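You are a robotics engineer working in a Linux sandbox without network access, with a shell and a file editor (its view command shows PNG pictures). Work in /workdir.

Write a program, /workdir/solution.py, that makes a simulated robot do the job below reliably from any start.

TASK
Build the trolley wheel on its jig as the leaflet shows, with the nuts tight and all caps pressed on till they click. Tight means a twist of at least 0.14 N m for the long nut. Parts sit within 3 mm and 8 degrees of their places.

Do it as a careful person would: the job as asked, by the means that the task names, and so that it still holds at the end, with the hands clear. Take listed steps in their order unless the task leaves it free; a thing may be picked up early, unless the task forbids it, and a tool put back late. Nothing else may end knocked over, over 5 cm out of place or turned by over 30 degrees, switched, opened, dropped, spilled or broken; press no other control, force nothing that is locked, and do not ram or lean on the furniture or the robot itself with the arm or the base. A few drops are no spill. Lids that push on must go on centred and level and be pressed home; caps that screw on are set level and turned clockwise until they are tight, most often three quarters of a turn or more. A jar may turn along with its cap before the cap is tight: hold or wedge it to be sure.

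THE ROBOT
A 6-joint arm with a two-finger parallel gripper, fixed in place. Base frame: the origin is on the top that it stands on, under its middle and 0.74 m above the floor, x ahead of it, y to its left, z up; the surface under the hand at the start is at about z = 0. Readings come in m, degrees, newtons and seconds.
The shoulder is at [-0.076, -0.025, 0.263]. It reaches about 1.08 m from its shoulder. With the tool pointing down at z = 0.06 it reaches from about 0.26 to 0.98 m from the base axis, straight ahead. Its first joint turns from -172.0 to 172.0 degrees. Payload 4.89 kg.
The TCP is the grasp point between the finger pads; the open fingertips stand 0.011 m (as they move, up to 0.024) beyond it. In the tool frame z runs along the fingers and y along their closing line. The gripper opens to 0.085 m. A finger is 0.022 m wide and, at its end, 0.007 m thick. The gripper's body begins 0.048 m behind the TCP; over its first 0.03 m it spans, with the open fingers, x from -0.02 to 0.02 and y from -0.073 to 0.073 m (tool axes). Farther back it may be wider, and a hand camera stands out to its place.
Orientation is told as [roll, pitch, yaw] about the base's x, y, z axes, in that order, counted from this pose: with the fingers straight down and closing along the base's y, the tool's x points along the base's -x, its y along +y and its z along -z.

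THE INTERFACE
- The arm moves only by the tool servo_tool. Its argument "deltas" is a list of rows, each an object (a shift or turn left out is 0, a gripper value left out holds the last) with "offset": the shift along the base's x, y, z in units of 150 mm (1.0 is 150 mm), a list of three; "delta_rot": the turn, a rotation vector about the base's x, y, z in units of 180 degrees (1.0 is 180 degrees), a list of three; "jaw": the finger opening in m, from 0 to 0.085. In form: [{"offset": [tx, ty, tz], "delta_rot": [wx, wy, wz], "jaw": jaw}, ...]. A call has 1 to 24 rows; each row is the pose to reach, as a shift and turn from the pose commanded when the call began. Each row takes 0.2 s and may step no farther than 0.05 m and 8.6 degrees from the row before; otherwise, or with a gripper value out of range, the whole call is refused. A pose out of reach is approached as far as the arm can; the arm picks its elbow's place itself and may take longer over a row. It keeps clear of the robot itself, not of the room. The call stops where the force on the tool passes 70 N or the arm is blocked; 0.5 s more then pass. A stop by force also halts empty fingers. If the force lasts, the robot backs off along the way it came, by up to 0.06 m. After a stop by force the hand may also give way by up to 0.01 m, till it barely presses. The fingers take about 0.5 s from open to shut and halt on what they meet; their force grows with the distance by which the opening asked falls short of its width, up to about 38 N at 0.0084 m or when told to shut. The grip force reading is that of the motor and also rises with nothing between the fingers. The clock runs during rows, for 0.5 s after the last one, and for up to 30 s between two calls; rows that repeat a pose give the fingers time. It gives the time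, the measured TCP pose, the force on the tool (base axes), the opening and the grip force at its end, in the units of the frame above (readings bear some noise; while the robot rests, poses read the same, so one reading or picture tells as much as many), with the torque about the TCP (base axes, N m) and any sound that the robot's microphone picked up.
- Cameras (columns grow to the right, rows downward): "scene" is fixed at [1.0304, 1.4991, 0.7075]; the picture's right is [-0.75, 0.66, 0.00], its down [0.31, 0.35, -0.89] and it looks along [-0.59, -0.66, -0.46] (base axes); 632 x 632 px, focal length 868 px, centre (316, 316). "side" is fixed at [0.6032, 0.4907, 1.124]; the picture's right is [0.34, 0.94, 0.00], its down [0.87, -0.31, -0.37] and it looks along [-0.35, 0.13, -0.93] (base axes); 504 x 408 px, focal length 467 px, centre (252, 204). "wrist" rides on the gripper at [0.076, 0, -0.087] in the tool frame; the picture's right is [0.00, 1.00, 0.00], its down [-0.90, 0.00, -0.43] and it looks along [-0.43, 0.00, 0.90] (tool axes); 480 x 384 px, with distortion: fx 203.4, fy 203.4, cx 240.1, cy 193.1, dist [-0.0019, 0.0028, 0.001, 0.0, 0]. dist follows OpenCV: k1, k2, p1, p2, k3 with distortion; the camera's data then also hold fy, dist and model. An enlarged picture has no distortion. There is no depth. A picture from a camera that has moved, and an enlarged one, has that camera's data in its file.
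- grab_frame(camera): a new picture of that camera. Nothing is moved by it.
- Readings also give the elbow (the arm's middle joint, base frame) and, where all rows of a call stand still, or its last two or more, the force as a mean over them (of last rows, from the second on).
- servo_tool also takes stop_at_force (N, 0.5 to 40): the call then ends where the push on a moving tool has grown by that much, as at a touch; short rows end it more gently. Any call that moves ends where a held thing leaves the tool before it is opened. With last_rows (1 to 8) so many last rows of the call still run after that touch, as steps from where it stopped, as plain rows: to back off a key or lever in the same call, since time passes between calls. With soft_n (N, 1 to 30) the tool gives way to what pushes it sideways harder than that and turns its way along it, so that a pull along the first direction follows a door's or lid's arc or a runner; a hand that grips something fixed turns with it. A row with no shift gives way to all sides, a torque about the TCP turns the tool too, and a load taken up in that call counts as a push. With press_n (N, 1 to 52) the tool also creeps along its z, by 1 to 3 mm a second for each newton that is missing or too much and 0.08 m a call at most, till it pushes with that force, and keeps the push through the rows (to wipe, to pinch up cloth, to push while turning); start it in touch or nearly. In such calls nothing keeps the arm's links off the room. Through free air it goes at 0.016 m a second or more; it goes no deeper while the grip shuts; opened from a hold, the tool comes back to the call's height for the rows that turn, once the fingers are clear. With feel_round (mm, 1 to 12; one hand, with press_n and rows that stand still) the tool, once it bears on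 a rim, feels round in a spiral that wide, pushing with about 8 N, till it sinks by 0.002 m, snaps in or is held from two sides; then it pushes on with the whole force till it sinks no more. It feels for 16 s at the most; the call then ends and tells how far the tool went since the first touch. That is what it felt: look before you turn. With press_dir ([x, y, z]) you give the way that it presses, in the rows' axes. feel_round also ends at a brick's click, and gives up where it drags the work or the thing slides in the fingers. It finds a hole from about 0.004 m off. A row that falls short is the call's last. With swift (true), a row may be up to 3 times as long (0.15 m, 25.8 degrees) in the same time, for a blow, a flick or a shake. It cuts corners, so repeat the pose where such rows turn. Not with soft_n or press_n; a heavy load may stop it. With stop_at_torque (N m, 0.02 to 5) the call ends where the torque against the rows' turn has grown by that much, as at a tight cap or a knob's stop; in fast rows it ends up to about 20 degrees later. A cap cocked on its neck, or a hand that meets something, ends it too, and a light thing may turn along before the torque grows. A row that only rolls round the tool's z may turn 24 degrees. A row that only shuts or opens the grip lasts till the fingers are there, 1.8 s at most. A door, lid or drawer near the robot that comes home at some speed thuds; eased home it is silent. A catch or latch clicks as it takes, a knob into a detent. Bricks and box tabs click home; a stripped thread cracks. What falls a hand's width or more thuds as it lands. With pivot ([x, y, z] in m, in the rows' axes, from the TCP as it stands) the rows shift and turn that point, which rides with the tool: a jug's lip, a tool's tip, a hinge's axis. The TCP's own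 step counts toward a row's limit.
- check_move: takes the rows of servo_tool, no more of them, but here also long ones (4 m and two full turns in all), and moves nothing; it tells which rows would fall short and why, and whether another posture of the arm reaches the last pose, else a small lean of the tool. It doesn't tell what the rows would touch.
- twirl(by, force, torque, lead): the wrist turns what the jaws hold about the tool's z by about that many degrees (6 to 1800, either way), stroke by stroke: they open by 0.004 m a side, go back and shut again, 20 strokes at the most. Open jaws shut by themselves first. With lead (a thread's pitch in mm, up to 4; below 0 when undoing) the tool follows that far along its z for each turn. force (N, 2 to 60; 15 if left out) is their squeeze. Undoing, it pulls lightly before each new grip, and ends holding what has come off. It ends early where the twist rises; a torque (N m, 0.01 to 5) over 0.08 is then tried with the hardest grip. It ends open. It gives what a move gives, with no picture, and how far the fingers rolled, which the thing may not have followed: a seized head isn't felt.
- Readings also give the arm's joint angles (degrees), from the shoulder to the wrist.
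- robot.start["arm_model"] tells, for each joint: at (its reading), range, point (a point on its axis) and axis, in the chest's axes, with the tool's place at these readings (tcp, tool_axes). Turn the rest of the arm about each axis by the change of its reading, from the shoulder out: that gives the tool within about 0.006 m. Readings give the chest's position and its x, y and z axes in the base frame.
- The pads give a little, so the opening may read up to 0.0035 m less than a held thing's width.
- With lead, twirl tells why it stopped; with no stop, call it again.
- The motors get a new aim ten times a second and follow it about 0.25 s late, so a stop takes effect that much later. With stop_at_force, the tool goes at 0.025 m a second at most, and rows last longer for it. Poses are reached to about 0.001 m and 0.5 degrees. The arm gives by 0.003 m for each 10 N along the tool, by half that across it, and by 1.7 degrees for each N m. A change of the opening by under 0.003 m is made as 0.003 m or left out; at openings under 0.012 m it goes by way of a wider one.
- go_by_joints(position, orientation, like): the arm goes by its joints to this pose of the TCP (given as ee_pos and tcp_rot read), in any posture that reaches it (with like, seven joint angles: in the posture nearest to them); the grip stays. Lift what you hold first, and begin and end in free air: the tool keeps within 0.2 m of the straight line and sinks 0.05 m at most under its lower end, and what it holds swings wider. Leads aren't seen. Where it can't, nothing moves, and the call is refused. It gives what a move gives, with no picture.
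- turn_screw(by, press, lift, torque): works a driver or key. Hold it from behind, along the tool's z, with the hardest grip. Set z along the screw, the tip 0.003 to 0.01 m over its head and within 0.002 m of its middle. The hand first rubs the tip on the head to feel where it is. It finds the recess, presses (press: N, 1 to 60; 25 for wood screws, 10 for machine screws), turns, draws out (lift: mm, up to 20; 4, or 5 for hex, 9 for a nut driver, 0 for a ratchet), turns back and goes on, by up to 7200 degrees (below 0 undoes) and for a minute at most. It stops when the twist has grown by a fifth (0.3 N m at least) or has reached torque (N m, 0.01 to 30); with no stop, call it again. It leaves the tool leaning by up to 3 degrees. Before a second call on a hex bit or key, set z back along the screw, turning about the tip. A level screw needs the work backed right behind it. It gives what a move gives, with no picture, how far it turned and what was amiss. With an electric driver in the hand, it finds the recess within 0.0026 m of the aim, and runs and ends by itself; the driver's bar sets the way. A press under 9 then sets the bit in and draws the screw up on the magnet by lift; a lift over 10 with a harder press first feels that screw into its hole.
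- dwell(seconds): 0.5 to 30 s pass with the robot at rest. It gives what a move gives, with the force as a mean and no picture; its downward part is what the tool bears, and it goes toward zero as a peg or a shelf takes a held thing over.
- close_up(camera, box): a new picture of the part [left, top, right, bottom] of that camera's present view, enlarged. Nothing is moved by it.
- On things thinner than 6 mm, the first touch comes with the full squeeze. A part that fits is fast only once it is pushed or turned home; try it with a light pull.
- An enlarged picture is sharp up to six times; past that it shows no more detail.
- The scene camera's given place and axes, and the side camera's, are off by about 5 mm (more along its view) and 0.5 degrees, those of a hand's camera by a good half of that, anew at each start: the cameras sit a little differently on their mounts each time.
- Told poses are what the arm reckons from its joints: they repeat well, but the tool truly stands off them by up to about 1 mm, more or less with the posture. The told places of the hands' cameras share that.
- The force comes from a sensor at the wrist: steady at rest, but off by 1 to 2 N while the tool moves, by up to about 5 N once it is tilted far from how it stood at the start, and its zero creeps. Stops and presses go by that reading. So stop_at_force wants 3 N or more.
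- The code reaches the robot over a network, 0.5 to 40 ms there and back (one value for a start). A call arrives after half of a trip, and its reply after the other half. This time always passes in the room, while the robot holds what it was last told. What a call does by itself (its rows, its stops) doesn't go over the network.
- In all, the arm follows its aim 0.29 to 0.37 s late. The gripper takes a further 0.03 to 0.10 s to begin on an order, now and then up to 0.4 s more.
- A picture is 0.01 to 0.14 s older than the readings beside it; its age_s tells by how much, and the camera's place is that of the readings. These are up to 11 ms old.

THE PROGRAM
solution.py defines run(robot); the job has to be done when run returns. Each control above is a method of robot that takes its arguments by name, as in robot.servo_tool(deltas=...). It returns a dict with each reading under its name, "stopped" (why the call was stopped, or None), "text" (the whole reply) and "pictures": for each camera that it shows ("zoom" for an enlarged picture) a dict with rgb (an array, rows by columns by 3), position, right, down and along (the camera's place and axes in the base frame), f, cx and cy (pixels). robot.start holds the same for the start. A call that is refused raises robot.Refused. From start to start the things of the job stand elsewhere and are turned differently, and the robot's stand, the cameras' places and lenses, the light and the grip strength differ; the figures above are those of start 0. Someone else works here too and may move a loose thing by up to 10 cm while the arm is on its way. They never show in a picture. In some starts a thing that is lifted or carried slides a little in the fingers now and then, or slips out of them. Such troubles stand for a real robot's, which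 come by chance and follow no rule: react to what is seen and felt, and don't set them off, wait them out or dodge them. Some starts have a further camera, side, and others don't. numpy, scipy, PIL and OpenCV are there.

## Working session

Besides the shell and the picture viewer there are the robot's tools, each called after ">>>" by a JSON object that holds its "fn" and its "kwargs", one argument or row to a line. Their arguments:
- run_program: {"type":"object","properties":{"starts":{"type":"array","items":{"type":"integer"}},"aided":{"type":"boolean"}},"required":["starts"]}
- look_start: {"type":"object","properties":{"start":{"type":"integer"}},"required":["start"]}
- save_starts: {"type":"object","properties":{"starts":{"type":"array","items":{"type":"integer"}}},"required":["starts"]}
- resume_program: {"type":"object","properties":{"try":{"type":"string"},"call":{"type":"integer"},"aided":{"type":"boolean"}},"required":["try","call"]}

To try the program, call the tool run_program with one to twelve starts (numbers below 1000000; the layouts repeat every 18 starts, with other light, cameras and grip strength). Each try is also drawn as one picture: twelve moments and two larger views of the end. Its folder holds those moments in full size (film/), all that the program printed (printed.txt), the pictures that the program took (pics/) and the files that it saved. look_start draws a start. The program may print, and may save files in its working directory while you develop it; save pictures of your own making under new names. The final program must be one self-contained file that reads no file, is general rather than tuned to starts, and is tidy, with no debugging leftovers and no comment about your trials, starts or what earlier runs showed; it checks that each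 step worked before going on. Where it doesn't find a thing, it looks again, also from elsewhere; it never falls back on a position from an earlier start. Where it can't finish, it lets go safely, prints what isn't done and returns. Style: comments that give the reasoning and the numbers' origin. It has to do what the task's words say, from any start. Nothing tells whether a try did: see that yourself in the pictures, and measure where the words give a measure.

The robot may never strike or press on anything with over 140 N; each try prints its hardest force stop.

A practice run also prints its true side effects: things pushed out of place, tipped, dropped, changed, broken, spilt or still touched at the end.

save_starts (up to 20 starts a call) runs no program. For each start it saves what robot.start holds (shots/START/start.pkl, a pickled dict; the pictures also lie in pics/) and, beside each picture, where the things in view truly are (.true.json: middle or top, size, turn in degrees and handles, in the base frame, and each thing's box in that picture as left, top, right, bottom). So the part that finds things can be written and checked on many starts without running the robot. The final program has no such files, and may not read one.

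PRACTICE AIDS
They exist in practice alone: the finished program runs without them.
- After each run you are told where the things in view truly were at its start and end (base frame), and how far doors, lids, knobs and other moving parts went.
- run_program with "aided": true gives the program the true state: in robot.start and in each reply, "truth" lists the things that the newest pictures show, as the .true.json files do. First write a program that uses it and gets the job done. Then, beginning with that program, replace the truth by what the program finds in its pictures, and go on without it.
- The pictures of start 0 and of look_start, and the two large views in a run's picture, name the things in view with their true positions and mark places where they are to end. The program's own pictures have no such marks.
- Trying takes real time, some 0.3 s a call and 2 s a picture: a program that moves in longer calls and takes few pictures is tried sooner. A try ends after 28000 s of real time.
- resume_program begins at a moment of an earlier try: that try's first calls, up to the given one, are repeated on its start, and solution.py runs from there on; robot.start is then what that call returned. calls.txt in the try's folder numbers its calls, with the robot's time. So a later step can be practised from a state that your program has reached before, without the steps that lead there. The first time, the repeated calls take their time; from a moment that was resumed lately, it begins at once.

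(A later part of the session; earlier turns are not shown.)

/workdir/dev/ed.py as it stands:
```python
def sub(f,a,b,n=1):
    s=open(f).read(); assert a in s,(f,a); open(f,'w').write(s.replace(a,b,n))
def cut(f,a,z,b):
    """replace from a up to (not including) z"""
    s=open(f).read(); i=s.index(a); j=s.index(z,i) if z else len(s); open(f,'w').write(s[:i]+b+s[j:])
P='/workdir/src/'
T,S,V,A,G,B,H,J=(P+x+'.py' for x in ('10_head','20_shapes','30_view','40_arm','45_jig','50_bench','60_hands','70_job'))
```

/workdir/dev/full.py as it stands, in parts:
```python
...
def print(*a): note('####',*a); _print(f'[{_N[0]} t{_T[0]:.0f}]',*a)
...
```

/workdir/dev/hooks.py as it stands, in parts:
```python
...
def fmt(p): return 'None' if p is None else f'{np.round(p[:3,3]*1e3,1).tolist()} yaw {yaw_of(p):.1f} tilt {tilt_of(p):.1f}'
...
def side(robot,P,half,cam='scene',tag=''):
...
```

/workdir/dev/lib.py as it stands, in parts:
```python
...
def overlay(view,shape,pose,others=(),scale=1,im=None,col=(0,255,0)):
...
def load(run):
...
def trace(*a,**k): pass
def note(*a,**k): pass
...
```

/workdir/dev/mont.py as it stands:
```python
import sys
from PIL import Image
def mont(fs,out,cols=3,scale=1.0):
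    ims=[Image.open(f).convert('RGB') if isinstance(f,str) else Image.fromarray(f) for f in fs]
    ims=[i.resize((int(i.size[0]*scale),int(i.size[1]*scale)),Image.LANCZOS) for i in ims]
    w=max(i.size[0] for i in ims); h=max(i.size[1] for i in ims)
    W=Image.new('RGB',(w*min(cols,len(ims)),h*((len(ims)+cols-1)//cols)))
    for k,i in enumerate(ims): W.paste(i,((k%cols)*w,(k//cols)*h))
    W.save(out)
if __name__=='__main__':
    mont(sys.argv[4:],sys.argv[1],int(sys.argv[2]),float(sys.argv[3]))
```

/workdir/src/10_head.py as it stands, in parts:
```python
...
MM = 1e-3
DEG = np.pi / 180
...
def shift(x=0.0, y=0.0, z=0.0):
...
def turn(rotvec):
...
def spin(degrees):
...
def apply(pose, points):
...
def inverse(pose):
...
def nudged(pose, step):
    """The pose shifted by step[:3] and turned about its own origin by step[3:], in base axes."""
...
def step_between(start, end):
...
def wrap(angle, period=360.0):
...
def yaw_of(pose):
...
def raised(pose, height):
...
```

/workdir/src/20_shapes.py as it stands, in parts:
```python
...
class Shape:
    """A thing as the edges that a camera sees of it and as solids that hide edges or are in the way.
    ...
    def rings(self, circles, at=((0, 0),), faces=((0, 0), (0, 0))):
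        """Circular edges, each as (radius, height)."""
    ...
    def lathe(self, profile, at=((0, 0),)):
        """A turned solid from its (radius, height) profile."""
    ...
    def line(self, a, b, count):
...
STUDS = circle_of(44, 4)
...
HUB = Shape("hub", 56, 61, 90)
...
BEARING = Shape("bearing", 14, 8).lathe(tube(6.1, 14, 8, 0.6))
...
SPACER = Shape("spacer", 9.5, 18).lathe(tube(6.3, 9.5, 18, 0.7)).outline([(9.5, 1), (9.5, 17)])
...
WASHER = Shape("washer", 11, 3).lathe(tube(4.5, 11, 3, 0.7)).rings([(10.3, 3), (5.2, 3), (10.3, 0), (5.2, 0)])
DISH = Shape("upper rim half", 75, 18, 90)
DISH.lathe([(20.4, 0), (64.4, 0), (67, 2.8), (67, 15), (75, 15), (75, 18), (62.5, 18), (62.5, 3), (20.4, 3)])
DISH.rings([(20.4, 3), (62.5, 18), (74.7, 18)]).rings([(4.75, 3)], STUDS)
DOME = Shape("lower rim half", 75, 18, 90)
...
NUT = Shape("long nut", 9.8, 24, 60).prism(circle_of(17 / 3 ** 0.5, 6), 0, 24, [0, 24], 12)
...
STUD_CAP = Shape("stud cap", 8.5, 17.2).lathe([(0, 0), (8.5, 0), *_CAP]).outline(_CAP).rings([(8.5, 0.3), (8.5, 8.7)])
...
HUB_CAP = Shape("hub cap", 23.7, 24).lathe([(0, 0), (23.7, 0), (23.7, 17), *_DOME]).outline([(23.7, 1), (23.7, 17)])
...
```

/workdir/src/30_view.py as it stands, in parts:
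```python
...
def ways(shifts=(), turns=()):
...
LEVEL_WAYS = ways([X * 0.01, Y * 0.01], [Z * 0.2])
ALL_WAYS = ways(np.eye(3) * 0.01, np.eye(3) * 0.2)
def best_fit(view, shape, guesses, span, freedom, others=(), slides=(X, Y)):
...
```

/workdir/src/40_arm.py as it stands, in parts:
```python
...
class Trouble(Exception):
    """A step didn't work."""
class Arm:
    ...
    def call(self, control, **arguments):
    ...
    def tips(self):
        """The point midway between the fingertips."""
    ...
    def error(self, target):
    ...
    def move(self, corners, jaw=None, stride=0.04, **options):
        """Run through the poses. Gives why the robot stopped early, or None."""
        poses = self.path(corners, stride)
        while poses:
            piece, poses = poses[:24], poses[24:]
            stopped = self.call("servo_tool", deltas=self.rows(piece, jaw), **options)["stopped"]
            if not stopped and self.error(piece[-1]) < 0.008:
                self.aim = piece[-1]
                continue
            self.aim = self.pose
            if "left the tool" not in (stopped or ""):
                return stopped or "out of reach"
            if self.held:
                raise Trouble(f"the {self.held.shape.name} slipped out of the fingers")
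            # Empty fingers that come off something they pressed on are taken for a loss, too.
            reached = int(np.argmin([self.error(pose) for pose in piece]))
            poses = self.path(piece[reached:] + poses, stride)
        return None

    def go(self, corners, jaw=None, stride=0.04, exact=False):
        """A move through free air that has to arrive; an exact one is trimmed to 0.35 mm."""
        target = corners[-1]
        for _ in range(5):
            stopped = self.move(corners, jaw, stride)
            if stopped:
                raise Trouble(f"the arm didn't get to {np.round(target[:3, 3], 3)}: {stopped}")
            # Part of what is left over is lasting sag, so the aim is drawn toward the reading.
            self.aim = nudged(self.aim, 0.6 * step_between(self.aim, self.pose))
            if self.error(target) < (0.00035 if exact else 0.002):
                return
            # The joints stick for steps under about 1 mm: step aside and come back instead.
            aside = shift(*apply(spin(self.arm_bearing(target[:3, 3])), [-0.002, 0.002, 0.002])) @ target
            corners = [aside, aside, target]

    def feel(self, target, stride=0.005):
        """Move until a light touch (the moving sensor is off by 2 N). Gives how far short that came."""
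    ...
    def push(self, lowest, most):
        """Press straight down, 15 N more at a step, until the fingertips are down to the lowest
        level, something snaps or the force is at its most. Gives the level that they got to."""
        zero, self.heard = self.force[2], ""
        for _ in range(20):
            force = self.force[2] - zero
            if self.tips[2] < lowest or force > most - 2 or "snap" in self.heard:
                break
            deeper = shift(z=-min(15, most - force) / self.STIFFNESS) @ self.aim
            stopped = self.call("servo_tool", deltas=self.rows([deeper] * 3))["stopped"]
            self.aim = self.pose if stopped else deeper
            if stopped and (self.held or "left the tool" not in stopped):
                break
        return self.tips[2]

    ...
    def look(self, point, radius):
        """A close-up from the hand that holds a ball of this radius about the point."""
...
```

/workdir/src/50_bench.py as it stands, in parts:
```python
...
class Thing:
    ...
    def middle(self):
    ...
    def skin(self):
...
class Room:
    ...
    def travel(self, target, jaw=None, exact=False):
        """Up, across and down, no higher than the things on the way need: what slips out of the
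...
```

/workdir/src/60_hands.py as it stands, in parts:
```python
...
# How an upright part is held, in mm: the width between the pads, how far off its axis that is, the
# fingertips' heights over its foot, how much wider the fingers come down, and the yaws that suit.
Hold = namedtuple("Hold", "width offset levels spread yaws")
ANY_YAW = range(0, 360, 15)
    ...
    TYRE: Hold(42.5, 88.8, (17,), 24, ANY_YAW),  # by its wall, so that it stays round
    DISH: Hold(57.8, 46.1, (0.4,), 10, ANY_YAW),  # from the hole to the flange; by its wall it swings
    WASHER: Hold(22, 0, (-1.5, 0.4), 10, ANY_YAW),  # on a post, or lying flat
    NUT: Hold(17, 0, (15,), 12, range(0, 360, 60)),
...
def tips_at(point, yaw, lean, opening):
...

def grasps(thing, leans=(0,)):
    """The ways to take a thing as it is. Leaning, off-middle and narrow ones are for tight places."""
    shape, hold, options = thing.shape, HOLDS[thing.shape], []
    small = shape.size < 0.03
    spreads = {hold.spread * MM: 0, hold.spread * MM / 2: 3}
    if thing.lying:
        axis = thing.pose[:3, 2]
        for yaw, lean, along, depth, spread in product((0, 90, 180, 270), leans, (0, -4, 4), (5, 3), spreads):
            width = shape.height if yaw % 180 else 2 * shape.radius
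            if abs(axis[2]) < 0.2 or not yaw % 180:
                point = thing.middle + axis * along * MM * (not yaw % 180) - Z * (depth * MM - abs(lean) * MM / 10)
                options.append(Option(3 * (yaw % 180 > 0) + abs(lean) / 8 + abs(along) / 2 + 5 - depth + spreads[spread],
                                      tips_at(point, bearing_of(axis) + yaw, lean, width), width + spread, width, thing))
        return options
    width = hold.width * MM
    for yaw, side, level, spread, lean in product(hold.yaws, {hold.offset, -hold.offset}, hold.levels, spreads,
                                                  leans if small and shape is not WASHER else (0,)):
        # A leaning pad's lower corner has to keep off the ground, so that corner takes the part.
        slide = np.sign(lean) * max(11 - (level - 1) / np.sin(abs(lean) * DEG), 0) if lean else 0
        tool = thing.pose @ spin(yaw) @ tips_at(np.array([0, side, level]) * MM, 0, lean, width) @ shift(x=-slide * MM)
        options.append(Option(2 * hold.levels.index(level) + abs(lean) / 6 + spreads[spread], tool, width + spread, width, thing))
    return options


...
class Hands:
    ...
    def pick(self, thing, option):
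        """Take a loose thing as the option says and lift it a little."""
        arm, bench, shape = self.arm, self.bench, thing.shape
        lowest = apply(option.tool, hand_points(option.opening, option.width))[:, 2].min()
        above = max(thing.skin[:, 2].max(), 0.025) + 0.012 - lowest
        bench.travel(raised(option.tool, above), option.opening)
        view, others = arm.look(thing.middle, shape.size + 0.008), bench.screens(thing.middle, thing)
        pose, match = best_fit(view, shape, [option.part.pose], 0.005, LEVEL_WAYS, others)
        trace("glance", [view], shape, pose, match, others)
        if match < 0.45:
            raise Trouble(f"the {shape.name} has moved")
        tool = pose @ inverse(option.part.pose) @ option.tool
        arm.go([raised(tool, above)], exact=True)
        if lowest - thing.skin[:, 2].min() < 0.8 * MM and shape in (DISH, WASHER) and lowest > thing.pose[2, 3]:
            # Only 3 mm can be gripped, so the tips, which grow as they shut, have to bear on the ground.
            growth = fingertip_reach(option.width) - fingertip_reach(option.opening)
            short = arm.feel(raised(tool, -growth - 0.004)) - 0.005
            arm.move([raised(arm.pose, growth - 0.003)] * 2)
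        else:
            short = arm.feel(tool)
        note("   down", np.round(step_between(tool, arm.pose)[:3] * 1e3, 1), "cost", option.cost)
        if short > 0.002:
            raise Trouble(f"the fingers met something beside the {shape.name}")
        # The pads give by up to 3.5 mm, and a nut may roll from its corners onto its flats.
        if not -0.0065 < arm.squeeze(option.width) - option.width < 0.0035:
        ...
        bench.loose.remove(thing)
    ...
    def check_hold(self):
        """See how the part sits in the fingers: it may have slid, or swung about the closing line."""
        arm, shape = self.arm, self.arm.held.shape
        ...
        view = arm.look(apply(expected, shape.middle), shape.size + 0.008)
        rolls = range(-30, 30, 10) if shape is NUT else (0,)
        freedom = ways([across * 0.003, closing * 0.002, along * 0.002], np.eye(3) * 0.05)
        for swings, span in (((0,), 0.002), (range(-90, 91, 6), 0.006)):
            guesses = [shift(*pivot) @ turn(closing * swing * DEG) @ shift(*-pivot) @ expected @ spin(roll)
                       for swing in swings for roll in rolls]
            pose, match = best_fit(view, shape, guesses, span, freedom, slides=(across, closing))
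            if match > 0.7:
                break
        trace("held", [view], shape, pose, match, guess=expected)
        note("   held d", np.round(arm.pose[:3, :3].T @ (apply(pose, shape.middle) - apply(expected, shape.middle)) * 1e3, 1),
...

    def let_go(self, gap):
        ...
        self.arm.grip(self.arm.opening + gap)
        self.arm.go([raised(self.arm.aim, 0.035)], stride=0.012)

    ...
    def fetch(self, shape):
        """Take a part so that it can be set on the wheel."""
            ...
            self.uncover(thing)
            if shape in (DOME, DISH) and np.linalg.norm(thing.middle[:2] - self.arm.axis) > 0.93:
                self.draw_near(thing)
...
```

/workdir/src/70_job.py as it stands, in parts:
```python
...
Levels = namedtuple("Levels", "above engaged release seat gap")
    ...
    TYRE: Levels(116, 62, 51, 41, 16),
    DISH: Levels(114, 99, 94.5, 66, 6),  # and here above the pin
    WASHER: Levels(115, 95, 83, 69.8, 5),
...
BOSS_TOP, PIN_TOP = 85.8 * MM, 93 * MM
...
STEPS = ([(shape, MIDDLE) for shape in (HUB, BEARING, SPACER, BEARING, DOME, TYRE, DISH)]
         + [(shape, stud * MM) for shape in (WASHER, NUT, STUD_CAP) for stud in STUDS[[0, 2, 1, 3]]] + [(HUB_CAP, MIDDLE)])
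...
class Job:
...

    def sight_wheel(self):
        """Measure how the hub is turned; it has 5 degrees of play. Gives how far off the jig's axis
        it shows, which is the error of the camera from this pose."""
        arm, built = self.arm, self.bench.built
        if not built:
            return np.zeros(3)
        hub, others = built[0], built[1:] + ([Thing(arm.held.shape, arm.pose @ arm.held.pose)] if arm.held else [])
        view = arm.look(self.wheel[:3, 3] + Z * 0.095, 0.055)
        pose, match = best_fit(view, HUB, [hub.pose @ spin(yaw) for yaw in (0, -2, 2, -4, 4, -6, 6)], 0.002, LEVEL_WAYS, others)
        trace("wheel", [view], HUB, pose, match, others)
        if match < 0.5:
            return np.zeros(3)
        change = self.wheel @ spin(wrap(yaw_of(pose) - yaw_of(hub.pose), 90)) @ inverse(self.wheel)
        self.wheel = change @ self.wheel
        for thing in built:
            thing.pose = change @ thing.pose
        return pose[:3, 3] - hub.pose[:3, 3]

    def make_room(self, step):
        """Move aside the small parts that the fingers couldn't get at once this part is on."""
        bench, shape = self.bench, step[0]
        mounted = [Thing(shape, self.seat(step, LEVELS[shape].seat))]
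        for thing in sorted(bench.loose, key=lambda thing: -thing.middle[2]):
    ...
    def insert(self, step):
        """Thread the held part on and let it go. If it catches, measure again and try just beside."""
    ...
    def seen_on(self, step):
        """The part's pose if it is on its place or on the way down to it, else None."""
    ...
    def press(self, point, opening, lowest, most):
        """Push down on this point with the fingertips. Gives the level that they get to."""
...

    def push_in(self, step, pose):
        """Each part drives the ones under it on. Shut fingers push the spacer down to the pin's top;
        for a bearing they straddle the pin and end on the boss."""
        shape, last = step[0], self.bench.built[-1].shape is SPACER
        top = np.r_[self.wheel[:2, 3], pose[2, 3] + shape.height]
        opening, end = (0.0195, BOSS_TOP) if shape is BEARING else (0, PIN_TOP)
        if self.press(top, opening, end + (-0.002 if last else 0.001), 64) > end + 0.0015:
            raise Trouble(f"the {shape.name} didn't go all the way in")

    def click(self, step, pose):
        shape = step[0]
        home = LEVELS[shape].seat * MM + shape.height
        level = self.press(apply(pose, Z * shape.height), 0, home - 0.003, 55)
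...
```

```bash
cd /workdir && awk '/=== step 3/,/=== step 4/' runs/033_start6/trace.txt | grep -v " scan " | cut -c1-150 | sed -n 6,100p | grep -v "inspect washer" | head -70;  grep -E "^\[(73|75)\]" runs/033_start6/moves.txt | cut -c1-170 | tail -22
```

```text
   held d [-0.2 -0.2  1. ] rot [-0. -0.  0.] w 28.1
  [71] held bearing [199.6, 500.3, 100.5] yaw 10.4 tilt 0.4 m=0.97  t=31
   held d [0.1 0.2 0. ] rot [ 0.2  0.2 -0. ] w 27.5
  [72] wheel hub [200.0, 499.8, 45.5] yaw 44.7 tilt 0.0 m=0.88  t=31
   insert bearing short 5.3 err [-0.2 -0.3  0. ] [-0.2 -0.2  5.3] [0.8 0.  1.2]
   pushed -0.0005164060606816243 [ 0.38 -1.72 15.43]
  [73] on bearing [200.4, 500.5, 92.6] yaw 44.8 tilt 2.5 m=0.95  t=31
   on: colour 0.30 depth -0.1 off 0.5
   press touch 102.1 level 87.7 
   !! servo_tool stopped in row 4: the held thing left the tool; the commanded pose is now the measured one
#### Trying again: the bearing didn't go all the way in.
  [75] on bearing [201.3, 501.2, 74.8] yaw 44.8 tilt 0.9 m=0.40  t=32
   on: colour 0.27 depth 4.7 off 1.5
  [104] inspect bearing [198.3, 490.5, 79.7] yaw -190.5 tilt 40.3 m=0.51  t=53
  [114] inspect bearing [194.9, 490.1, 78.2] yaw -211.8 tilt 44.4 m=0.39  t=64
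#### Trying again: the bearing isn't where it was.
  [116] on bearing [198.2, 497.7, 77.2] yaw 44.7 tilt 0.9 m=0.41  t=64
   on: colour 0.32 depth 0.4 off 3.2
  [151] inspect bearing [195.4, 508.1, 61.5] yaw 89.3 tilt 26.0 m=0.60  t=89
#### Trying again: the fingers can't get at the bearing.
  [153] on bearing [197.9, 497.1, 83.9] yaw 44.7 tilt 1.9 m=0.35  t=90
   on: colour 0.30 depth -5.8 off 3.9
  [190] inspect bearing [194.8, 495.0, 77.8] yaw -210.2 tilt 28.3 m=0.60  t=118
  [192] inspect bearing [200.0, 499.4, 87.0] yaw -53.3 tilt 34.1 m=0.80  t=122
  [194] glance bearing [200.0, 500.6, 87.0] yaw -50.5 tilt 34.1 m=0.94  t=122
   down [ 0.4  0.1 -0.3] cost 5.0
  [195] held bearing [199.8, 499.8, 116.1] yaw -50.5 tilt 33.9 m=0.96  t=123
   held d [ 0.6 -0.3 -0.9] rot [0.3 0.1 0.2] w 28.1
  [196] held bearing [70.0, 690.5, 31.1] yaw -31.6 tilt 0.3 m=0.92  t=123
   held d [ 0.   0.3 -0.2] rot [-0.   0.3 -0. ] w 28.1
  [197] inspect bearing [70.6, 690.6, 0.0] yaw 0.2 tilt 0.0 m=0.94  t=123
  [199] glance bearing [71.1, 690.7, 0.0] yaw 0.4 tilt 0.0 m=0.91  t=123
   down [-0.5  0.3 -0.6] cost 0.0
  [200] held bearing [70.4, 690.8, 28.2] yaw 0.4 tilt 0.1 m=0.96  t=123
   held d [-0.8 -0.3  1. ] rot [ 0.1 -0.1  0. ] w 27.5
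  [201] held bearing [200.4, 500.1, 101.1] yaw -49.7 tilt 0.5 m=0.97  t=124
   held d [ 0.2 -0.1 -0.3] rot [ 0.4  0.2 -0. ] w 27.5
  [202] wheel hub [199.9, 499.7, 45.5] yaw 44.7 tilt 0.0 m=0.87  t=124
   insert bearing short 0.8 err [-0.3 -0.5  0. ] [-0.1  0.1  0.8] [-0.1 -0.6  3.4]
   pushed 0.0008299079094603442 [-0.1 -0.6  3.4]
  [203] on bearing [200.0, 499.8, 88.3] yaw 44.7 tilt 0.4 m=0.81  t=124
   on: colour 0.30 depth -10.4 off 0.4
   press touch 97.5 level 86.1 
   !! servo_tool stopped in row 3: the held thing left the tool; the commanded pose is now the measured one
  [205] wheel hub [199.7, 500.0, 45.5] yaw 44.7 tilt 0.0 m=0.91  t=124
=== step 4 lower rim half clock 768 call 576
[73] 324.2 #259 servo n=3 [] jaw=None p=[199.8, 499.7, 143.9] r=[0.2, -0.3, 40.3] F=[0.9, -0.4, 0.6] M=[0.04, 0.12, 0.01] w=0.0372 
[73] 325.5 #260 servo n=3 [] jaw=None p=[200.6, 500.4, 147.7] r=[0.2, -0.3, 40.3] F=[0.7, -0.3, 0.1] M=[0.03, 0.1, 0.01] w=0.0372 
[73] 326.7 #261 servo n=3 [] jaw=None p=[200.5, 500.4, 149.5] r=[0.2, -0.3, 40.3] F=[0.6, -0.3, 0.7] M=[0.03, 0.07, 0.01] w=0.0372 
[73] 329.3 #263 servo n=9 [] jaw=0.085 p=[242.9, 525.2, 173.4] r=[-0.2, 0.1, 30.2] F=[0.4, -0.2, 0.5] M=[0.0, 0.05, 0.02] w=0.0852 
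[73] 334.6 #266 servo n=23 [] jaw=0.085 p=[200.8, 500.3, 173.7] r=[0.0, 0.1, 150.0] F=[0.7, 0.2, 0.1] M=[-0.02, 0.1, 0.01] w=0.0852 
[75] 337.3 #269 servo n=6 [] jaw=0.0195 p=[200.0, 499.7, 139.1] r=[0.0, 0.1, 150.0] F=[0.6, 0.1, 0.4] M=[-0.03, 0.09, 0.01] w=0.0192 
[75] 338.6 #270 servo n=3 [] jaw=0.0195 p=[200.3, 500.2, 139.1] r=[0.0, 0.1, 150.0] F=[0.3, -0.3, 0.4] M=[0.03, 0.04, 0.0] w=0.0192 
[75] 340.2 #271 servo n=5 ['stop_at_force'] jaw=None p=[200.4, 500.0, 126.3] r=[0.0, 0.1, 150.0] F=[0.8, -0.3, 1.2] M=[0.04, 0.12, 0.0] w=0.0192 stopped in row 5: the for
[75] 341.4 #272 servo n=3 [] jaw=None p=[200.6, 500.5, 125.7] r=[0.0, 0.1, 150.0] F=[-0.5, -3.0, 14.7] M=[-0.1, 0.24, 0.01] w=0.0196 
[75] 342.7 #273 servo n=3 [] jaw=None p=[200.6, 500.9, 122.9] r=[-0.1, 0.1, 150.0] F=[-0.4, -4.1, 21.2] M=[-0.15, 0.23, 0.02] w=0.0201 
[75] 344.9 #274 servo n=3 [] jaw=None p=[200.3, 500.5, 116.1] r=[0.3, -0.2, 150.1] F=[-2.8, -5.6, 20.6] M=[-0.29, 0.2, 0.01] w=0.0228 
[75] 346.8 #275 servo n=3 [] jaw=None p=[200.2, 499.8, 113.5] r=[0.6, 0.0, 150.1] F=[-3.2, -7.0, 29.3] M=[-0.52, 0.35, 0.02] w=0.0219 
[75] 348.0 #276 servo n=3 [] jaw=None p=[200.1, 500.0, 112.9] r=[0.8, 0.0, 150.1] F=[-4.6, -10.0, 43.1] M=[-0.68, 0.51, 0.03] w=0.0216 
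[75] 349.9 #277 servo n=3 [] jaw=None p=[200.0, 499.9, 112.0] r=[0.9, -0.1, 150.2] F=[-3.9, -15.0, 57.4] M=[-0.93, 0.58, 0.03] w=0.0213 
[75] 351.2 #278 servo n=3 [] jaw=None p=[200.0, 499.9, 111.8] r=[1.0, -0.1, 150.2] F=[-4.6, -16.3, 65.4] M=[-1.06, 0.63, 0.03] w=0.0213 
[75] 352.5 #279 servo n=4 [] jaw=None p=[199.7, 500.7, 147.9] r=[-0.1, -0.2, 150.1] F=[0.4, 0.4, 0.3] M=[-0.07, 0.06, -0.01] w=0.0192 stopped in row 4: the held thing lef
[75] 353.4 #280 servo n=1 [] jaw=None p=[200.4, 500.0, 148.9] r=[0.0, -0.2, 150.1] F=[0.3, 0.2, 0.3] M=[-0.04, 0.04, -0.01] w=0.0192 
[75] 354.4 #281 servo n=1 [] jaw=0.0242 p=[200.4, 500.0, 148.9] r=[0.0, -0.2, 150.1] F=[0.1, 0.1, 0.5] M=[-0.03, 0.01, -0.01] w=0.024 
[75] 355.7 #282 servo n=3 [] jaw=None p=[200.4, 499.7, 184.0] r=[-0.1, -0.2, 150.1] F=[0.5, 0.3, -0.3] M=[-0.06, 0.08, 0.0] w=0.024 
[75] 358.7 #284 servo n=9 [] jaw=0.085 p=[156.8, 525.5, 174.4] r=[0.0, -0.1, 150.1] F=[0.8, 0.0, 0.9] M=[0.0, 0.11, 0.0] w=0.0852 
[75] 364.2 #287 servo n=24 [] jaw=0.085 p=[198.0, 501.6, 174.6] r=[0.3, 0.2, 6.5] F=[-0.1, 0.0, 0.6] M=[-0.01, -0.01, 0.0] w=0.0852 
[75] 365.5 #288 servo n=3 [] jaw=0.085 p=[199.8, 500.3, 174.9] r=[0.3, 0.2, 0.0] F=[0.5, 0.0, -0.5] M=[-0.03, 0.07, 0.02] w=0.0852 
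```

```bash
cd /workdir/dev && python3 - <<'E'
from ed import *
sub(H,'''# fingertips' heights over its foot, how much wider the fingers come down, and the yaws that suit.
Hold = namedtuple("Hold", "width offset levels spread yaws")''','''# fingertips' heights over its foot, how much wider the fingers come down, the yaws that suit, and
# by how many degrees the fingers point inward.
Hold = namedtuple("Hold", "width offset levels spread yaws cant", defaults=(0,))''')
sub(H,'''    DISH: Hold(57.8, 46.1, (0.4,), 10, ANY_YAW),  # from the hole to the flange; by its wall it swings
''','''    # The outer pad lies on the flange's edge and the wall's foot, the inner one holds the wall's top
    # between those two: three points, so that it can't swing.
    DISH: Hold(12.6, 62, (8.1, 11.8), 8, ANY_YAW, 37),
''')
sub(H,'''        tool = thing.pose @ spin(yaw) @ tips_at(np.array([0, side, level]) * MM, 0, lean, width) @ shift(x=-slide * MM)
''','''        tool = (thing.pose @ spin(yaw) @ shift(0, side * MM, level * MM) @ turn(-X * np.sign(side) * hold.cant * DEG)
                @ tips_at(np.zeros(3), 0, lean, width) @ shift(x=-slide * MM))
''')
sub(H,'''def grasps(thing, leans=(0,)):''','''def withdrawn(tool, height):
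    """The hand drawn up in the plane of its pads, which is how they get onto and off a part."""
    up = Z - tool[:3, 1] * tool[2, 1]
    return shift(*up * height / up[2]) @ tool


def grasps(thing, leans=(0,)):''')
sub(H,"bench.travel(raised(option.tool, above), option.opening)","bench.travel(withdrawn(option.tool, above), option.opening)")
cut(H,"        arm.go([raised(tool, above)], exact=True)",'        note("   down"','''        arm.go([withdrawn(tool, above)], exact=True)
        short = arm.feel(tool)
        if shape in (DISH, WASHER) and pose[2, 3] < lowest < thing.skin[:, 2].min() + 1.5 * MM and short < 0.002:
            # These are gripped right at the ground, so the tips have to bear on it as they shut.
            arm.feel(raised(tool, -0.006))
            arm.move([raised(arm.pose, -0.0025)] * 2)
''')
sub(H,"self.arm.go([raised(self.arm.aim, 0.035)], stride=0.012)","self.arm.go([withdrawn(self.arm.aim, 0.035)], stride=0.012)")
sub(H,"if shape in (DOME, DISH) and np.linalg.norm(thing.middle[:2] - self.arm.axis) > 0.93:","if shape is DOME and np.linalg.norm(thing.middle[:2] - self.arm.axis) > 0.93:")
sub(J,"DISH: Levels(114, 99, 94.5, 66, 6),  # and here above the pin","DISH: Levels(114, 99, 90, 66, 8),  # and here the outer one above the tyre")

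# wheel sighting
cut(J,"    def sight_wheel(self):","    def make_room(self",'''    def sight_wheel(self):
        """Measure how the hub is turned; it has 5 degrees of play. Gives how far off the jig's axis
        it shows, which is the error of the camera from this pose."""
        arm, built = self.arm, self.bench.built
        if not built:
            return np.zeros(3)
        hub, others = built[0], built[1:] + ([Thing(arm.held.shape, arm.pose @ arm.held.pose)] if arm.held else [])
        # Only the studs tell the turn. Caps hide them, but by then nothing turns the wheel any more.
        capped = any(other.shape in (STUD_CAP, HUB_CAP) for other in others)
        guesses = [hub.pose] if capped else [raised(self.bench.jig, hub.pose[2, 3]) @ spin(yaw) for yaw in range(-6, 7, 2)]
        view = arm.look(self.wheel[:3, 3] + Z * 0.095, 0.055)
        pose, match = best_fit(view, HUB, guesses, 0.002, LEVEL_WAYS[:2 if capped else 3], others)
        trace("wheel", [view], HUB, pose, match, others)
        if match < 0.5:
            return np.zeros(3)
        change = self.wheel @ spin(wrap(yaw_of(pose) - yaw_of(hub.pose), 90)) @ inverse(self.wheel)
        self.wheel = change @ self.wheel
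        for thing in built:
            thing.pose = change @ thing.pose
        return pose[:3, 3] - hub.pose[:3, 3]

''')
cut(J,"    def push_in(self, step, pose):","    def click(self",'''    def push_in(self, step, pose):
        """Each part drives the ones under it on. Shut fingers push it down to the pin's top. There
        a bearing can't tip any more, and fingers that straddle the pin take it on to the boss."""
        shape, last = step[0], self.bench.built[-1].shape is SPACER
        top = pose[2, 3] + shape.height
        for opening, end in ((0, PIN_TOP), (0.0195, BOSS_TOP))[:1 + (shape is BEARING)]:
            if top > end + 0.003 or opening:
                top = self.press(np.r_[self.wheel[:2, 3], max(top, PIN_TOP)], opening, end + (-0.002 if last and opening else 0.001), 64)
            if top > end + (0.0015 if opening else 0.003):
                raise Trouble(f"the {shape.name} didn't go all the way in")

''')
cut(A,"        zero, self.heard = self.force[2], \"\"","            stopped = self.call(",'''        zero, self.heard = self.force, ""
        for _ in range(20):
            *aside, force = self.force - zero
            if self.tips[2] < lowest or force > most - 2 or "snap" in self.heard:
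                break
            # The loaded arm strains sideways, too; it is given way there, at 0.15 mm per N.
            deeper = shift(*np.multiply(aside, 0.15 * MM), -min(15, most - force) / self.STIFFNESS) @ self.aim
''')
cut(A,"            stopped = self.move(corners, jaw, stride)\n","            # Part of what is left",'''            stopped = self.move(corners, jaw, stride)
            if stopped and (stopped != "out of reach" or self.error(target) > 0.015):
                raise Trouble(f"the arm didn't get to {np.round(target[:3, 3], 3)}: {stopped}")
''')
E
cat > exp19.py <<'E'
def test(job):
    b,h,arm=job.bench,job.hands,job.arm
    h.fetch(DISH)
    side(arm.robot,arm.tips,0.09,tag='lifted')
    for k in range(2):
        p=arm.aim
        b.travel(shift(*(job.wheel[:3,3]+[0.1,0,0.2]-p[:3,3]))@nudged(p,np.r_[0,0,0,0,0,1.0])); h.check_hold()
        side(arm.robot,arm.tips,0.09,tag='carried')
        b.travel(p); h.check_hold()
    job.insert(STEPS[6]); 
    side(arm.robot,job.wheel[:3,3]+Z*0.08,0.11,tag='on')
    print(fmt(job.seen_on(STEPS[6])))
E
cd ..; dev/res.sh 033_start10 6 exp19
```

```text
=== step 6 upper rim half clock 628 call 467
1344 2517.9 s servo_tool
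```

>>> {"fn": "resume_program", "kwargs": {
  "try": "033_start10",
  "call": 467
}}

```text
start 10: the program ran to its end; ended at 664 s after 22 calls; force stops 0; side effects: sw half1 is still touched; picture: runs/034_start10/film.png
truly, at the start (base frame, m): studded hub middle [0.092, 0.696, 0.031], turned -8.0 degrees; sealed bearing middle [0.363, 0.584, 0.004], turned -87.0 degrees; sealed bearing middle [0.072, 0.395, 0.004], turned 158.0 degrees; spacer tube middle [0.409, 0.392, 0.009], turned -164.0 degrees; rim half middle [0.08, 0.91, 0.009], turned 119.0 degrees; rim half middle [0.322, 0.946, 0.009], turned 33.0 degrees; solid tyre middle [0.286, 0.174, 0.025], turned 85.0 degrees; flat washer middle [0.367, 0.653, 0.019], turned 90.0 degrees; flat washer middle [0.319, 0.653, 0.019], turned 90.0 degrees; flat washer middle [0.271, 0.653, 0.019], turned 90.0 degrees; flat washer middle [0.223, 0.653, 0.019], turned 90.0 degrees; long nut middle [0.134, 0.589, 0.009], turned 58.0 degrees; stud cap middle [0.281, 0.385, 0.009], turned 105.0 degrees; long nut middle [0.316, 0.538, 0.009], turned 125.0 degrees; stud cap middle [0.192, 0.405, 0.009], turned 29.0 degrees; long nut middle [0.091, 0.547, 0.009], turned 69.0 degrees
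truly, at the end (base frame, m): studded hub middle [0.2, 0.5, 0.077], turned 0.0 degrees; sealed bearing middle [0.2, 0.5, 0.082], turned -127.0 degrees; sealed bearing middle [0.2, 0.5, 0.056], turned 148.0 degrees; spacer tube middle [0.2, 0.5, 0.069], turned -134.0 degrees; rim half middle [0.2, 0.5, 0.058], turned 90.0 degrees; rim half middle [0.321, 0.944, 0.028], turned 34.0 degrees; solid tyre middle [0.2, 0.501, 0.067], turned 135.0 degrees; flat washer middle [0.367, 0.653, 0.019], turned 90.0 degrees; flat washer middle [0.319, 0.653, 0.019], turned 90.0 degrees; flat washer middle [0.271, 0.653, 0.019], turned 90.0 degrees; flat washer middle [0.223, 0.653, 0.019], turned 90.0 degrees; long nut middle [0.071, 0.77, 0.009], turned 73.0 degrees; stud cap middle [0.281, 0.385, 0.009], turned 105.0 degrees; long nut middle [0.14, 0.73, 0.009], turned 139.0 degrees; stud cap middle [0.07, 0.691, 0.009], turned 59.0 degrees; long nut middle [0.15, 0.811, 0.009], turned 69.0 degrees
[4 t664] .py", line 1218, in pick
    self.check_hold()
    ~~~~~~~~~~~~~~~^^
  File "solution.py", line 1257, in check_hold
    raise Trouble(f"the {shape.name} can't be made out in the fingers")
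<run_path>.Trouble: the upper rim half can't be made out in the fingers
```

```bash
cd /workdir; cut -c1-170 runs/034_start10/trace.txt | head -12; cut -c1-185 runs/034_start10/moves.txt | tail -12; python3 dev/mont.py tmp/a.png 2 1 runs/034_start10/v002.jpg runs/034_start10/v003.jpg
```

```text
  [0] inspect upper rim half [321.8, 944.9, 0.0] yaw 78.6 tilt 0.0 m=0.93  t=2
  [2] glance upper rim half [320.4, 944.1, 0.0] yaw 78.5 tilt 0.0 m=0.76  t=2
   down [-0.3 -0.2 -2.6] cost 7.413208470557483
  [3] held upper rim half [316.7, 937.6, 21.3] yaw 80.6 tilt 4.1 m=0.28  t=2
   held d [ 1.6 -7.  -0.6] rot [1.1 4.3 0.6] w 10.0
Traceback (most recent call last):
  File "solution.py", line 1771, in guarded
    try: f(*a); print('finished')
         ~^^^^
  File "solution.py", line 1780, in test
    h.fetch(DISH)
    ~~~~~~~^^^^^^
[0] 642.3 #7 servo n=24 [] jaw=0.085 p=[248.5, 828.4, 220.7] r=[0.2, 0.1, 20.1] F=[0.5, -0.3, 0.8] M=[0.04, 0.02, 0.03] w=0.0852 
[0] 645.6 #8 servo n=13 [] jaw=0.085 p=[250.4, 828.0, 220.6] r=[0.1, 0.1, -59.6] F=[0.1, -1.0, 0.6] M=[0.14, -0.02, 0.02] w=0.0852 
[2] 651.3 #11 servo n=20 [] jaw=0.0206 p=[301.1, 843.3, 67.1] r=[37.0, -0.1, -11.4] F=[0.3, -1.1, 2.4] M=[-0.06, 0.03, 0.11] w=0.0204 
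[3] 652.3 #13 servo n=1 [] jaw=None p=[299.9, 842.7, 66.8] r=[37.0, -0.1, -11.4] F=[0.3, -1.3, 2.4] M=[-0.04, 0.03, 0.12] w=0.0204 
[3] 653.6 #14 servo n=3 [] jaw=None p=[299.6, 842.0, 67.4] r=[37.0, -0.1, -11.4] F=[0.1, -1.7, 1.8] M=[0.02, 0.02, 0.1] w=0.0204 
[3] 654.9 #15 servo n=3 [] jaw=None p=[299.9, 842.3, 67.3] r=[37.0, -0.1, -11.4] F=[0.0, -1.7, 2.0] M=[0.03, 0.01, 0.12] w=0.0204 
[3] 656.2 #16 servo n=3 [] jaw=None p=[299.9, 842.3, 67.2] r=[37.1, 0.4, -11.9] F=[-0.4, -2.2, 2.5] M=[0.04, -0.03, 0.08] w=0.0204 
[3] 658.7 #17 servo n=9 ['stop_at_force'] jaw=None p=[304.5, 869.1, 31.7] r=[36.9, 0.1, -11.6] F=[0.0, -2.3, 2.3] M=[0.06, -0.01, 0.12] w=0.0204 
[3] 660.1 #18 servo n=2 ['stop_at_force'] jaw=None p=[304.8, 869.0, 28.8] r=[36.9, 0.1, -11.6] F=[0.2, -1.9, 3.0] M=[0.04, -0.02, 0.12] w=0.0204 stopped in row 2: the force on the tool 
[3] 661.2 #19 servo n=2 [] jaw=None p=[304.8, 868.8, 28.6] r=[36.9, 0.1, -11.6] F=[-0.2, -3.2, 6.0] M=[0.03, 0.02, 0.14] w=0.0204 
[3] 662.3 #20 servo n=1 [] jaw=0.0031000000000000003 p=[305.2, 869.9, 27.9] r=[37.2, 0.1, -11.6] F=[-0.1, -2.6, 6.2] M=[0.14, 0.01, 0.1] w=0.0104 
[3] 664.0 #21 servo n=5 [] jaw=None p=[304.9, 869.2, 53.5] r=[36.7, 0.1, -11.6] F=[0.1, -1.8, -0.2] M=[-0.07, 0.02, 0.09] w=0.01 
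```

View /workdir/tmp/a.png

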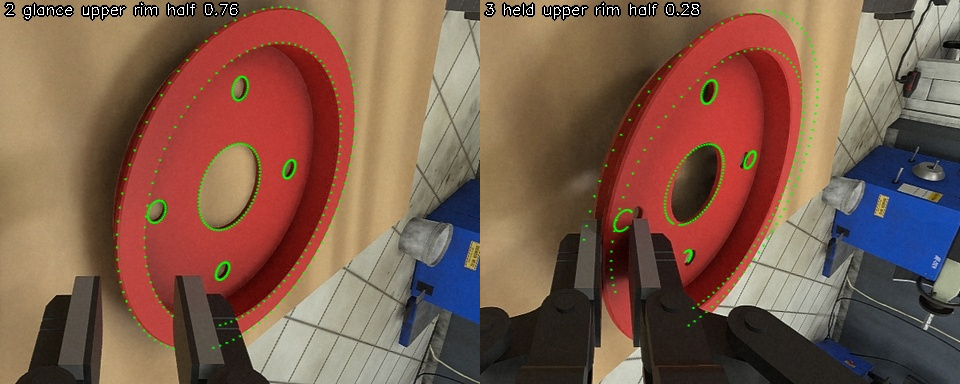

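```bash
cd /workdir && cat dev/lib.py | head -50; cat > dev/t.py <<'E'
from lib import *
L=load('034_start10'); r=L[3]; v=r['views'][0]; g=r['guess']; tool=v.tool
piv=apply(tool,[0,0,0.018])
for a in range(-15,16,3):
    G=shift(*piv)@turn(tool[:3,0]*a*DEG)@shift(*-piv)@g
    p,m=best_fit(v,DISH,[G],0.003,ways(np.eye(3)*0.004,np.eye(3)*0.1),slides=(tool[:3,0],tool[:3,1]))
    tips=apply(inverse(p)@tool,[[0,0.005,0.0243],[0,-0.005,0.0243]])*1e3
    print(a,round(m,2),np.round(tool[:3,:3].T@step_between(g,p)[3:]/DEG,1),np.round(apply(p,DISH.middle)*1e3,1),np.round(np.c_[np.hypot(*tips.T[:2]),tips[:,2]],1).tolist())
E
cd dev && python3 t.py
```

```text
import glob,pickle,sys
_src=''.join(open(f).read() for f in sorted(glob.glob('/workdir/src/*.py')))
exec(compile(_src,'src','exec'))
from mont import mont
def overlay(view,shape,pose,others=(),scale=1,im=None,col=(0,255,0)):
    if im is None: im=cv2.resize(view.rgb,None,fx=scale,fy=scale,interpolation=cv2.INTER_CUBIC)
    if pose is None: return im
    _,px,_=view.visible_edges(shape,pose,others)
    for u,v in (px+.5)*scale-.5: cv2.circle(im,(int(round(u*16)),int(round(v*16))),10,col,-1,cv2.LINE_AA,4)
    return im
np.set_printoptions(suppress=True,linewidth=200,precision=3)
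SH={s.name:s for s in (JIG,RACK,STAND,LEAFLET,*HOLDS)}
def load(run):
    out={}
    with open(f'/workdir/runs/{run}/log.pkl','rb') as f:
        while True:
            try: e=pickle.load(f)
            except EOFError: break
            vs=[]
            for d in e['views']:
                v=View(dict(d,rgb=cv2.imdecode(d['rgb'],1)),d['tool'],d['w'],np.zeros(6)); v.pose=d['pose']; v.eye=v.pose[:3,3]; vs.append(v)
            e['views']=vs; e['shape']=SH[e['shape']]; e['others']=[(SH[n],p) for n,p in e['others']]; out[e['n']]=e
    return out
def fmt(p): return f'{np.round(p[:3,3]*1e3,1).tolist()} yaw {yaw_of(p):.1f} tilt {tilt_of(p):.1f}'
def trace(*a,**k): pass
def note(*a,**k): pass
class FakeArm(Arm):
    def __init__(s,axis): s.axis=axis; s.aim=s.pose=tool_pose([0.2,0.5,0.2],60); s.held=None; s.opening=0.085
    def reaches(s,c): return True
def bench_of(run,n):
    d=pickle.load(open(f'/workdir/runs/{run}/state{n}.pkl','rb'))
    b=Bench.__new__(Bench); b.arm=FakeArm(d['axis'])
    for k in('jig','frame','front','wood'): setattr(b,k,d[k])
    for k in('fixed','built','loose'): setattr(b,k,[Thing(SH[n],p) for n,p in d[k]])
    return b
-15 0.18 [-15.6   0.3   0.3] [324.1 942.9  50.5] [[59.2, 11.0], [68.5, 7.3]]
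-12 0.18 [-12.2  -2.3   3.5] [317.2 946.9  49.1] [[61.4, 9.3], [70.4, 5.0]]
-9 0.21 [-8.5  0.6 -0.6] [315.8 940.   41.9] [[53.3, 11.5], [62.0, 6.7]]
-6 0.19 [-6.3 -0.9  0.6] [317.  945.6  40.6] [[58.9, 11.4], [67.5, 6.2]]
-3 0.16 [-3.4 -0.7 -1. ] [317.5 945.1  38.8] [[58.4, 10.1], [66.7, 4.5]]
0 0.31 [-0.5  0.5 -1.5] [319.9 943.1  28.5] [[56.8, 17.6], [64.9, 11.6]]
3 0.49 [ 3.6 -0.5  0.2] [320.5 943.8  26.1] [[58.4, 15.7], [65.9, 9.1]]
6 0.88 [ 5.3  0.1 -0.1] [320.4 943.7  26.5] [[58.3, 13.7], [65.7, 6.9]]
9 0.46 [ 9.  -0.7  1.2] [319.5 941.7  27.5] [[56.3, 9.3], [63.2, 2.1]]
12 0.24 [12.2  0.4 -1. ] [321.7 939.9  20. ] [[56.6, 13.7], [63.1, 6.1]]
15 0.17 [14.7 -1.2  2.2] [322.3 941.5  19. ] [[58.6, 11.7], [64.8, 3.8]]
```

```bash
cd /workdir/dev && cat > t.py <<'E'
from lib import *
D2=Shape("upper rim half",75,18,90)
D2.lathe([(20.4,0),(64,0),(65.5,1.5),(65.5,15),(75,15),(75,18),(62.5,18),(62.5,3),(20.4,3)])
D2.rings([(20.4,3),(62.5,18),(74.7,18),(75,15.3)]).rings([(4.75,3)],STUDS)
D3=Shape("upper rim half",75,18,90)
D3.lathe([(20.4,0),(64,0),(65.5,1.5),(65.5,15),(75,15),(75,18),(62.5,18),(62.5,3),(20.4,3)])
D3.rings([(20.4,3),(20.4,0),(62.5,18),(74.7,18),(75,15.3)]).rings([(4.75,3)],STUDS)
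for run in ('034_start10','033_start10','033_start4'):
  for n,r in load(run).items():
    if r['shape'] is DISH and r['tag'] in('inspect','glance','held','on'):
        v=r['views'][0]; out=[]
        for S in (DISH,D2,D3):
            p,m=best_fit(v,S,[r['pose']],0.003,LEVEL_WAYS if r['tag'] in('inspect','glance') else ALL_WAYS,r['others']); out.append((round(m,2),np.round(p[:3,3]*1e3,1).tolist()))
        print(run,n,r['tag'],out)
L=load('034_start10'); r=L[2]; v=r['views'][0]
p,m=best_fit(v,D3,[r['pose']],0.003,LEVEL_WAYS)
cv2.imwrite('../tmp/a.png',overlay(v,D3,p,scale=2.5)[...,::-1])
E
python3 t.py
```

```text
034_start10 0 inspect [(0.96, [322.0, 944.6, 0.0]), (0.96, [322.0, 944.6, 0.0]), (0.96, [322.0, 944.6, 0.0])]
034_start10 2 glance [(0.76, [320.4, 944.1, 0.0]), (0.72, [320.4, 944.1, 0.0]), (0.75, [320.4, 944.2, 0.0])]
034_start10 3 held [(0.35, [316.6, 936.8, 21.2]), (0.35, [316.9, 937.4, 21.0]), (0.39, [317.1, 937.7, 20.9])]
033_start10 124 inspect [(0.96, [322.1, 944.3, 0.0]), (0.95, [322.1, 944.4, 0.0]), (0.95, [322.1, 944.4, 0.0])]
033_start10 126 inspect [(0.97, [303.5, 872.9, 0.0]), (0.97, [303.5, 872.9, 0.0]), (0.98, [303.5, 872.9, 0.0])]
033_start10 128 glance [(0.79, [303.0, 872.7, 0.0]), (0.75, [303.1, 872.7, 0.0]), (0.77, [303.1, 872.7, 0.0])]
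033_start10 129 held [(0.96, [302.6, 871.3, 23.3]), (0.94, [302.7, 871.3, 23.3]), (0.89, [302.7, 871.4, 23.3])]
033_start10 130 held [(0.9, [199.7, 499.1, 114.2]), (0.89, [199.8, 499.0, 114.2]), (0.89, [199.8, 499.1, 114.2])]
033_start10 131 on [(0.94, [199.2, 499.6, 66.6]), (0.94, [199.2, 499.6, 66.6]), (0.93, [199.2, 499.6, 66.6])]
033_start4 154 inspect [(0.98, [276.5, 912.6, 0.0]), (0.98, [276.5, 912.6, 0.0]), (0.98, [276.5, 912.6, 0.0])]
033_start4 156 inspect [(0.94, [268.7, 882.1, 0.0]), (0.94, [268.7, 882.1, 0.0]), (0.95, [268.7, 882.2, 0.0])]
033_start4 158 glance [(0.84, [268.4, 881.8, 0.0]), (0.8, [268.4, 881.8, 0.0]), (0.82, [268.4, 881.9, 0.0])]
033_start4 159 held [(0.96, [268.1, 881.4, 23.7]), (0.93, [268.2, 881.5, 23.6]), (0.89, [268.2, 881.5, 23.6])]
033_start4 160 held [(0.91, [200.7, 500.9, 114.1]), (0.89, [200.8, 501.0, 114.1]), (0.87, [200.8, 501.0, 114.1])]
033_start4 161 on [(0.92, [200.9, 500.3, 66.3]), (0.92, [200.9, 500.3, 66.3]), (0.9, [200.9, 500.3, 66.3])]
```

View /workdir/tmp/a.png

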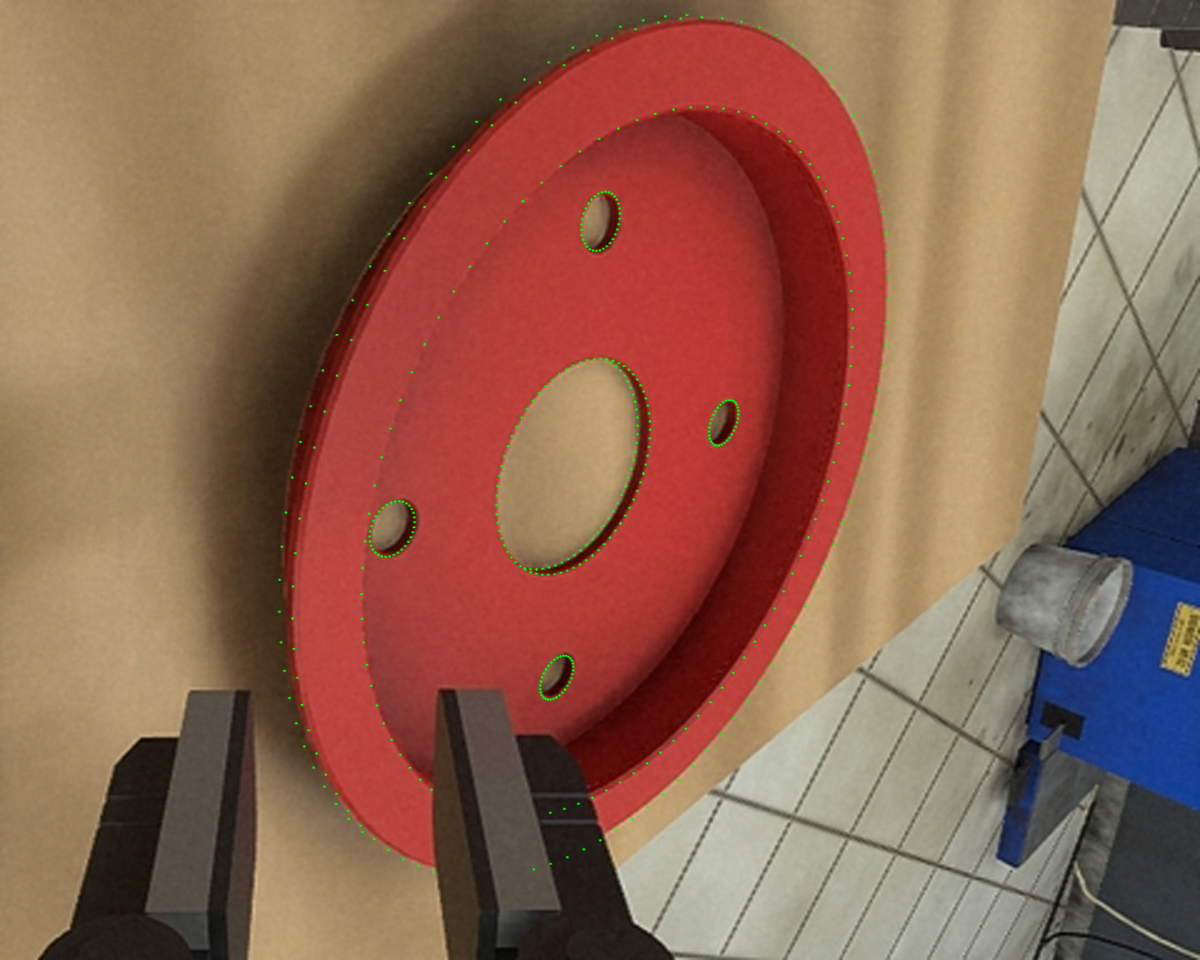

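```bash
cd /workdir/dev && python3 - <<'E'
from ed import *
sub(H,"DISH: Hold(12.6, 62, (8.1, 11.8), 8, ANY_YAW, 37),","DISH: Hold(10.3, 62, (10, 12.5), 8, ANY_YAW, 42),")
sub(S,"(64.4, 0), (67, 2.8), (67, 15), (75, 15), (75, 18), (62.5, 18)","(64, 0), (65.7, 2), (65.7, 15), (74, 15), (75, 16), (75, 18), (62.5, 18)")
cut(H,"        for swings, span in (((0,), 0.002)","            pose, match = best_fit(view, shape, guesses, span",'''        for axis, swings, span in ((closing, (0,), 0.002), (across, range(-12, 13, 2), 0.002), (closing, range(-90, 91, 6), 0.006)):
            guesses = [shift(*pivot) @ turn(axis * swing * DEG) @ shift(*-pivot) @ expected @ spin(roll)
                       for swing in swings for roll in rolls]
''')
sub(H,'''            pose, match = best_fit(view, shape, guesses, span, freedom, slides=(across, closing))
            if match > 0.7:
                break
''','''            fits.append(best_fit(view, shape, guesses, span, freedom, slides=(across, closing)))
            if fits[-1][1] > 0.7:
                break
        pose, match = max(fits, key=lambda fit: fit[1])
''')
sub(H,"        rolls = range(-30, 30, 10) if shape is NUT else (0,)\n        freedom","        rolls, fits = range(-30, 30, 10) if shape is NUT else (0,), []\n        freedom")
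sub(H,'it may have slid, or swung about the closing line."""','it may have slid, dipped, or swung about the closing line."""')
E
cd ..; dev/res.sh 033_start10 6 exp19
```

```text
=== step 6 upper rim half clock 628 call 467
1344 2517.9 s servo_tool
```

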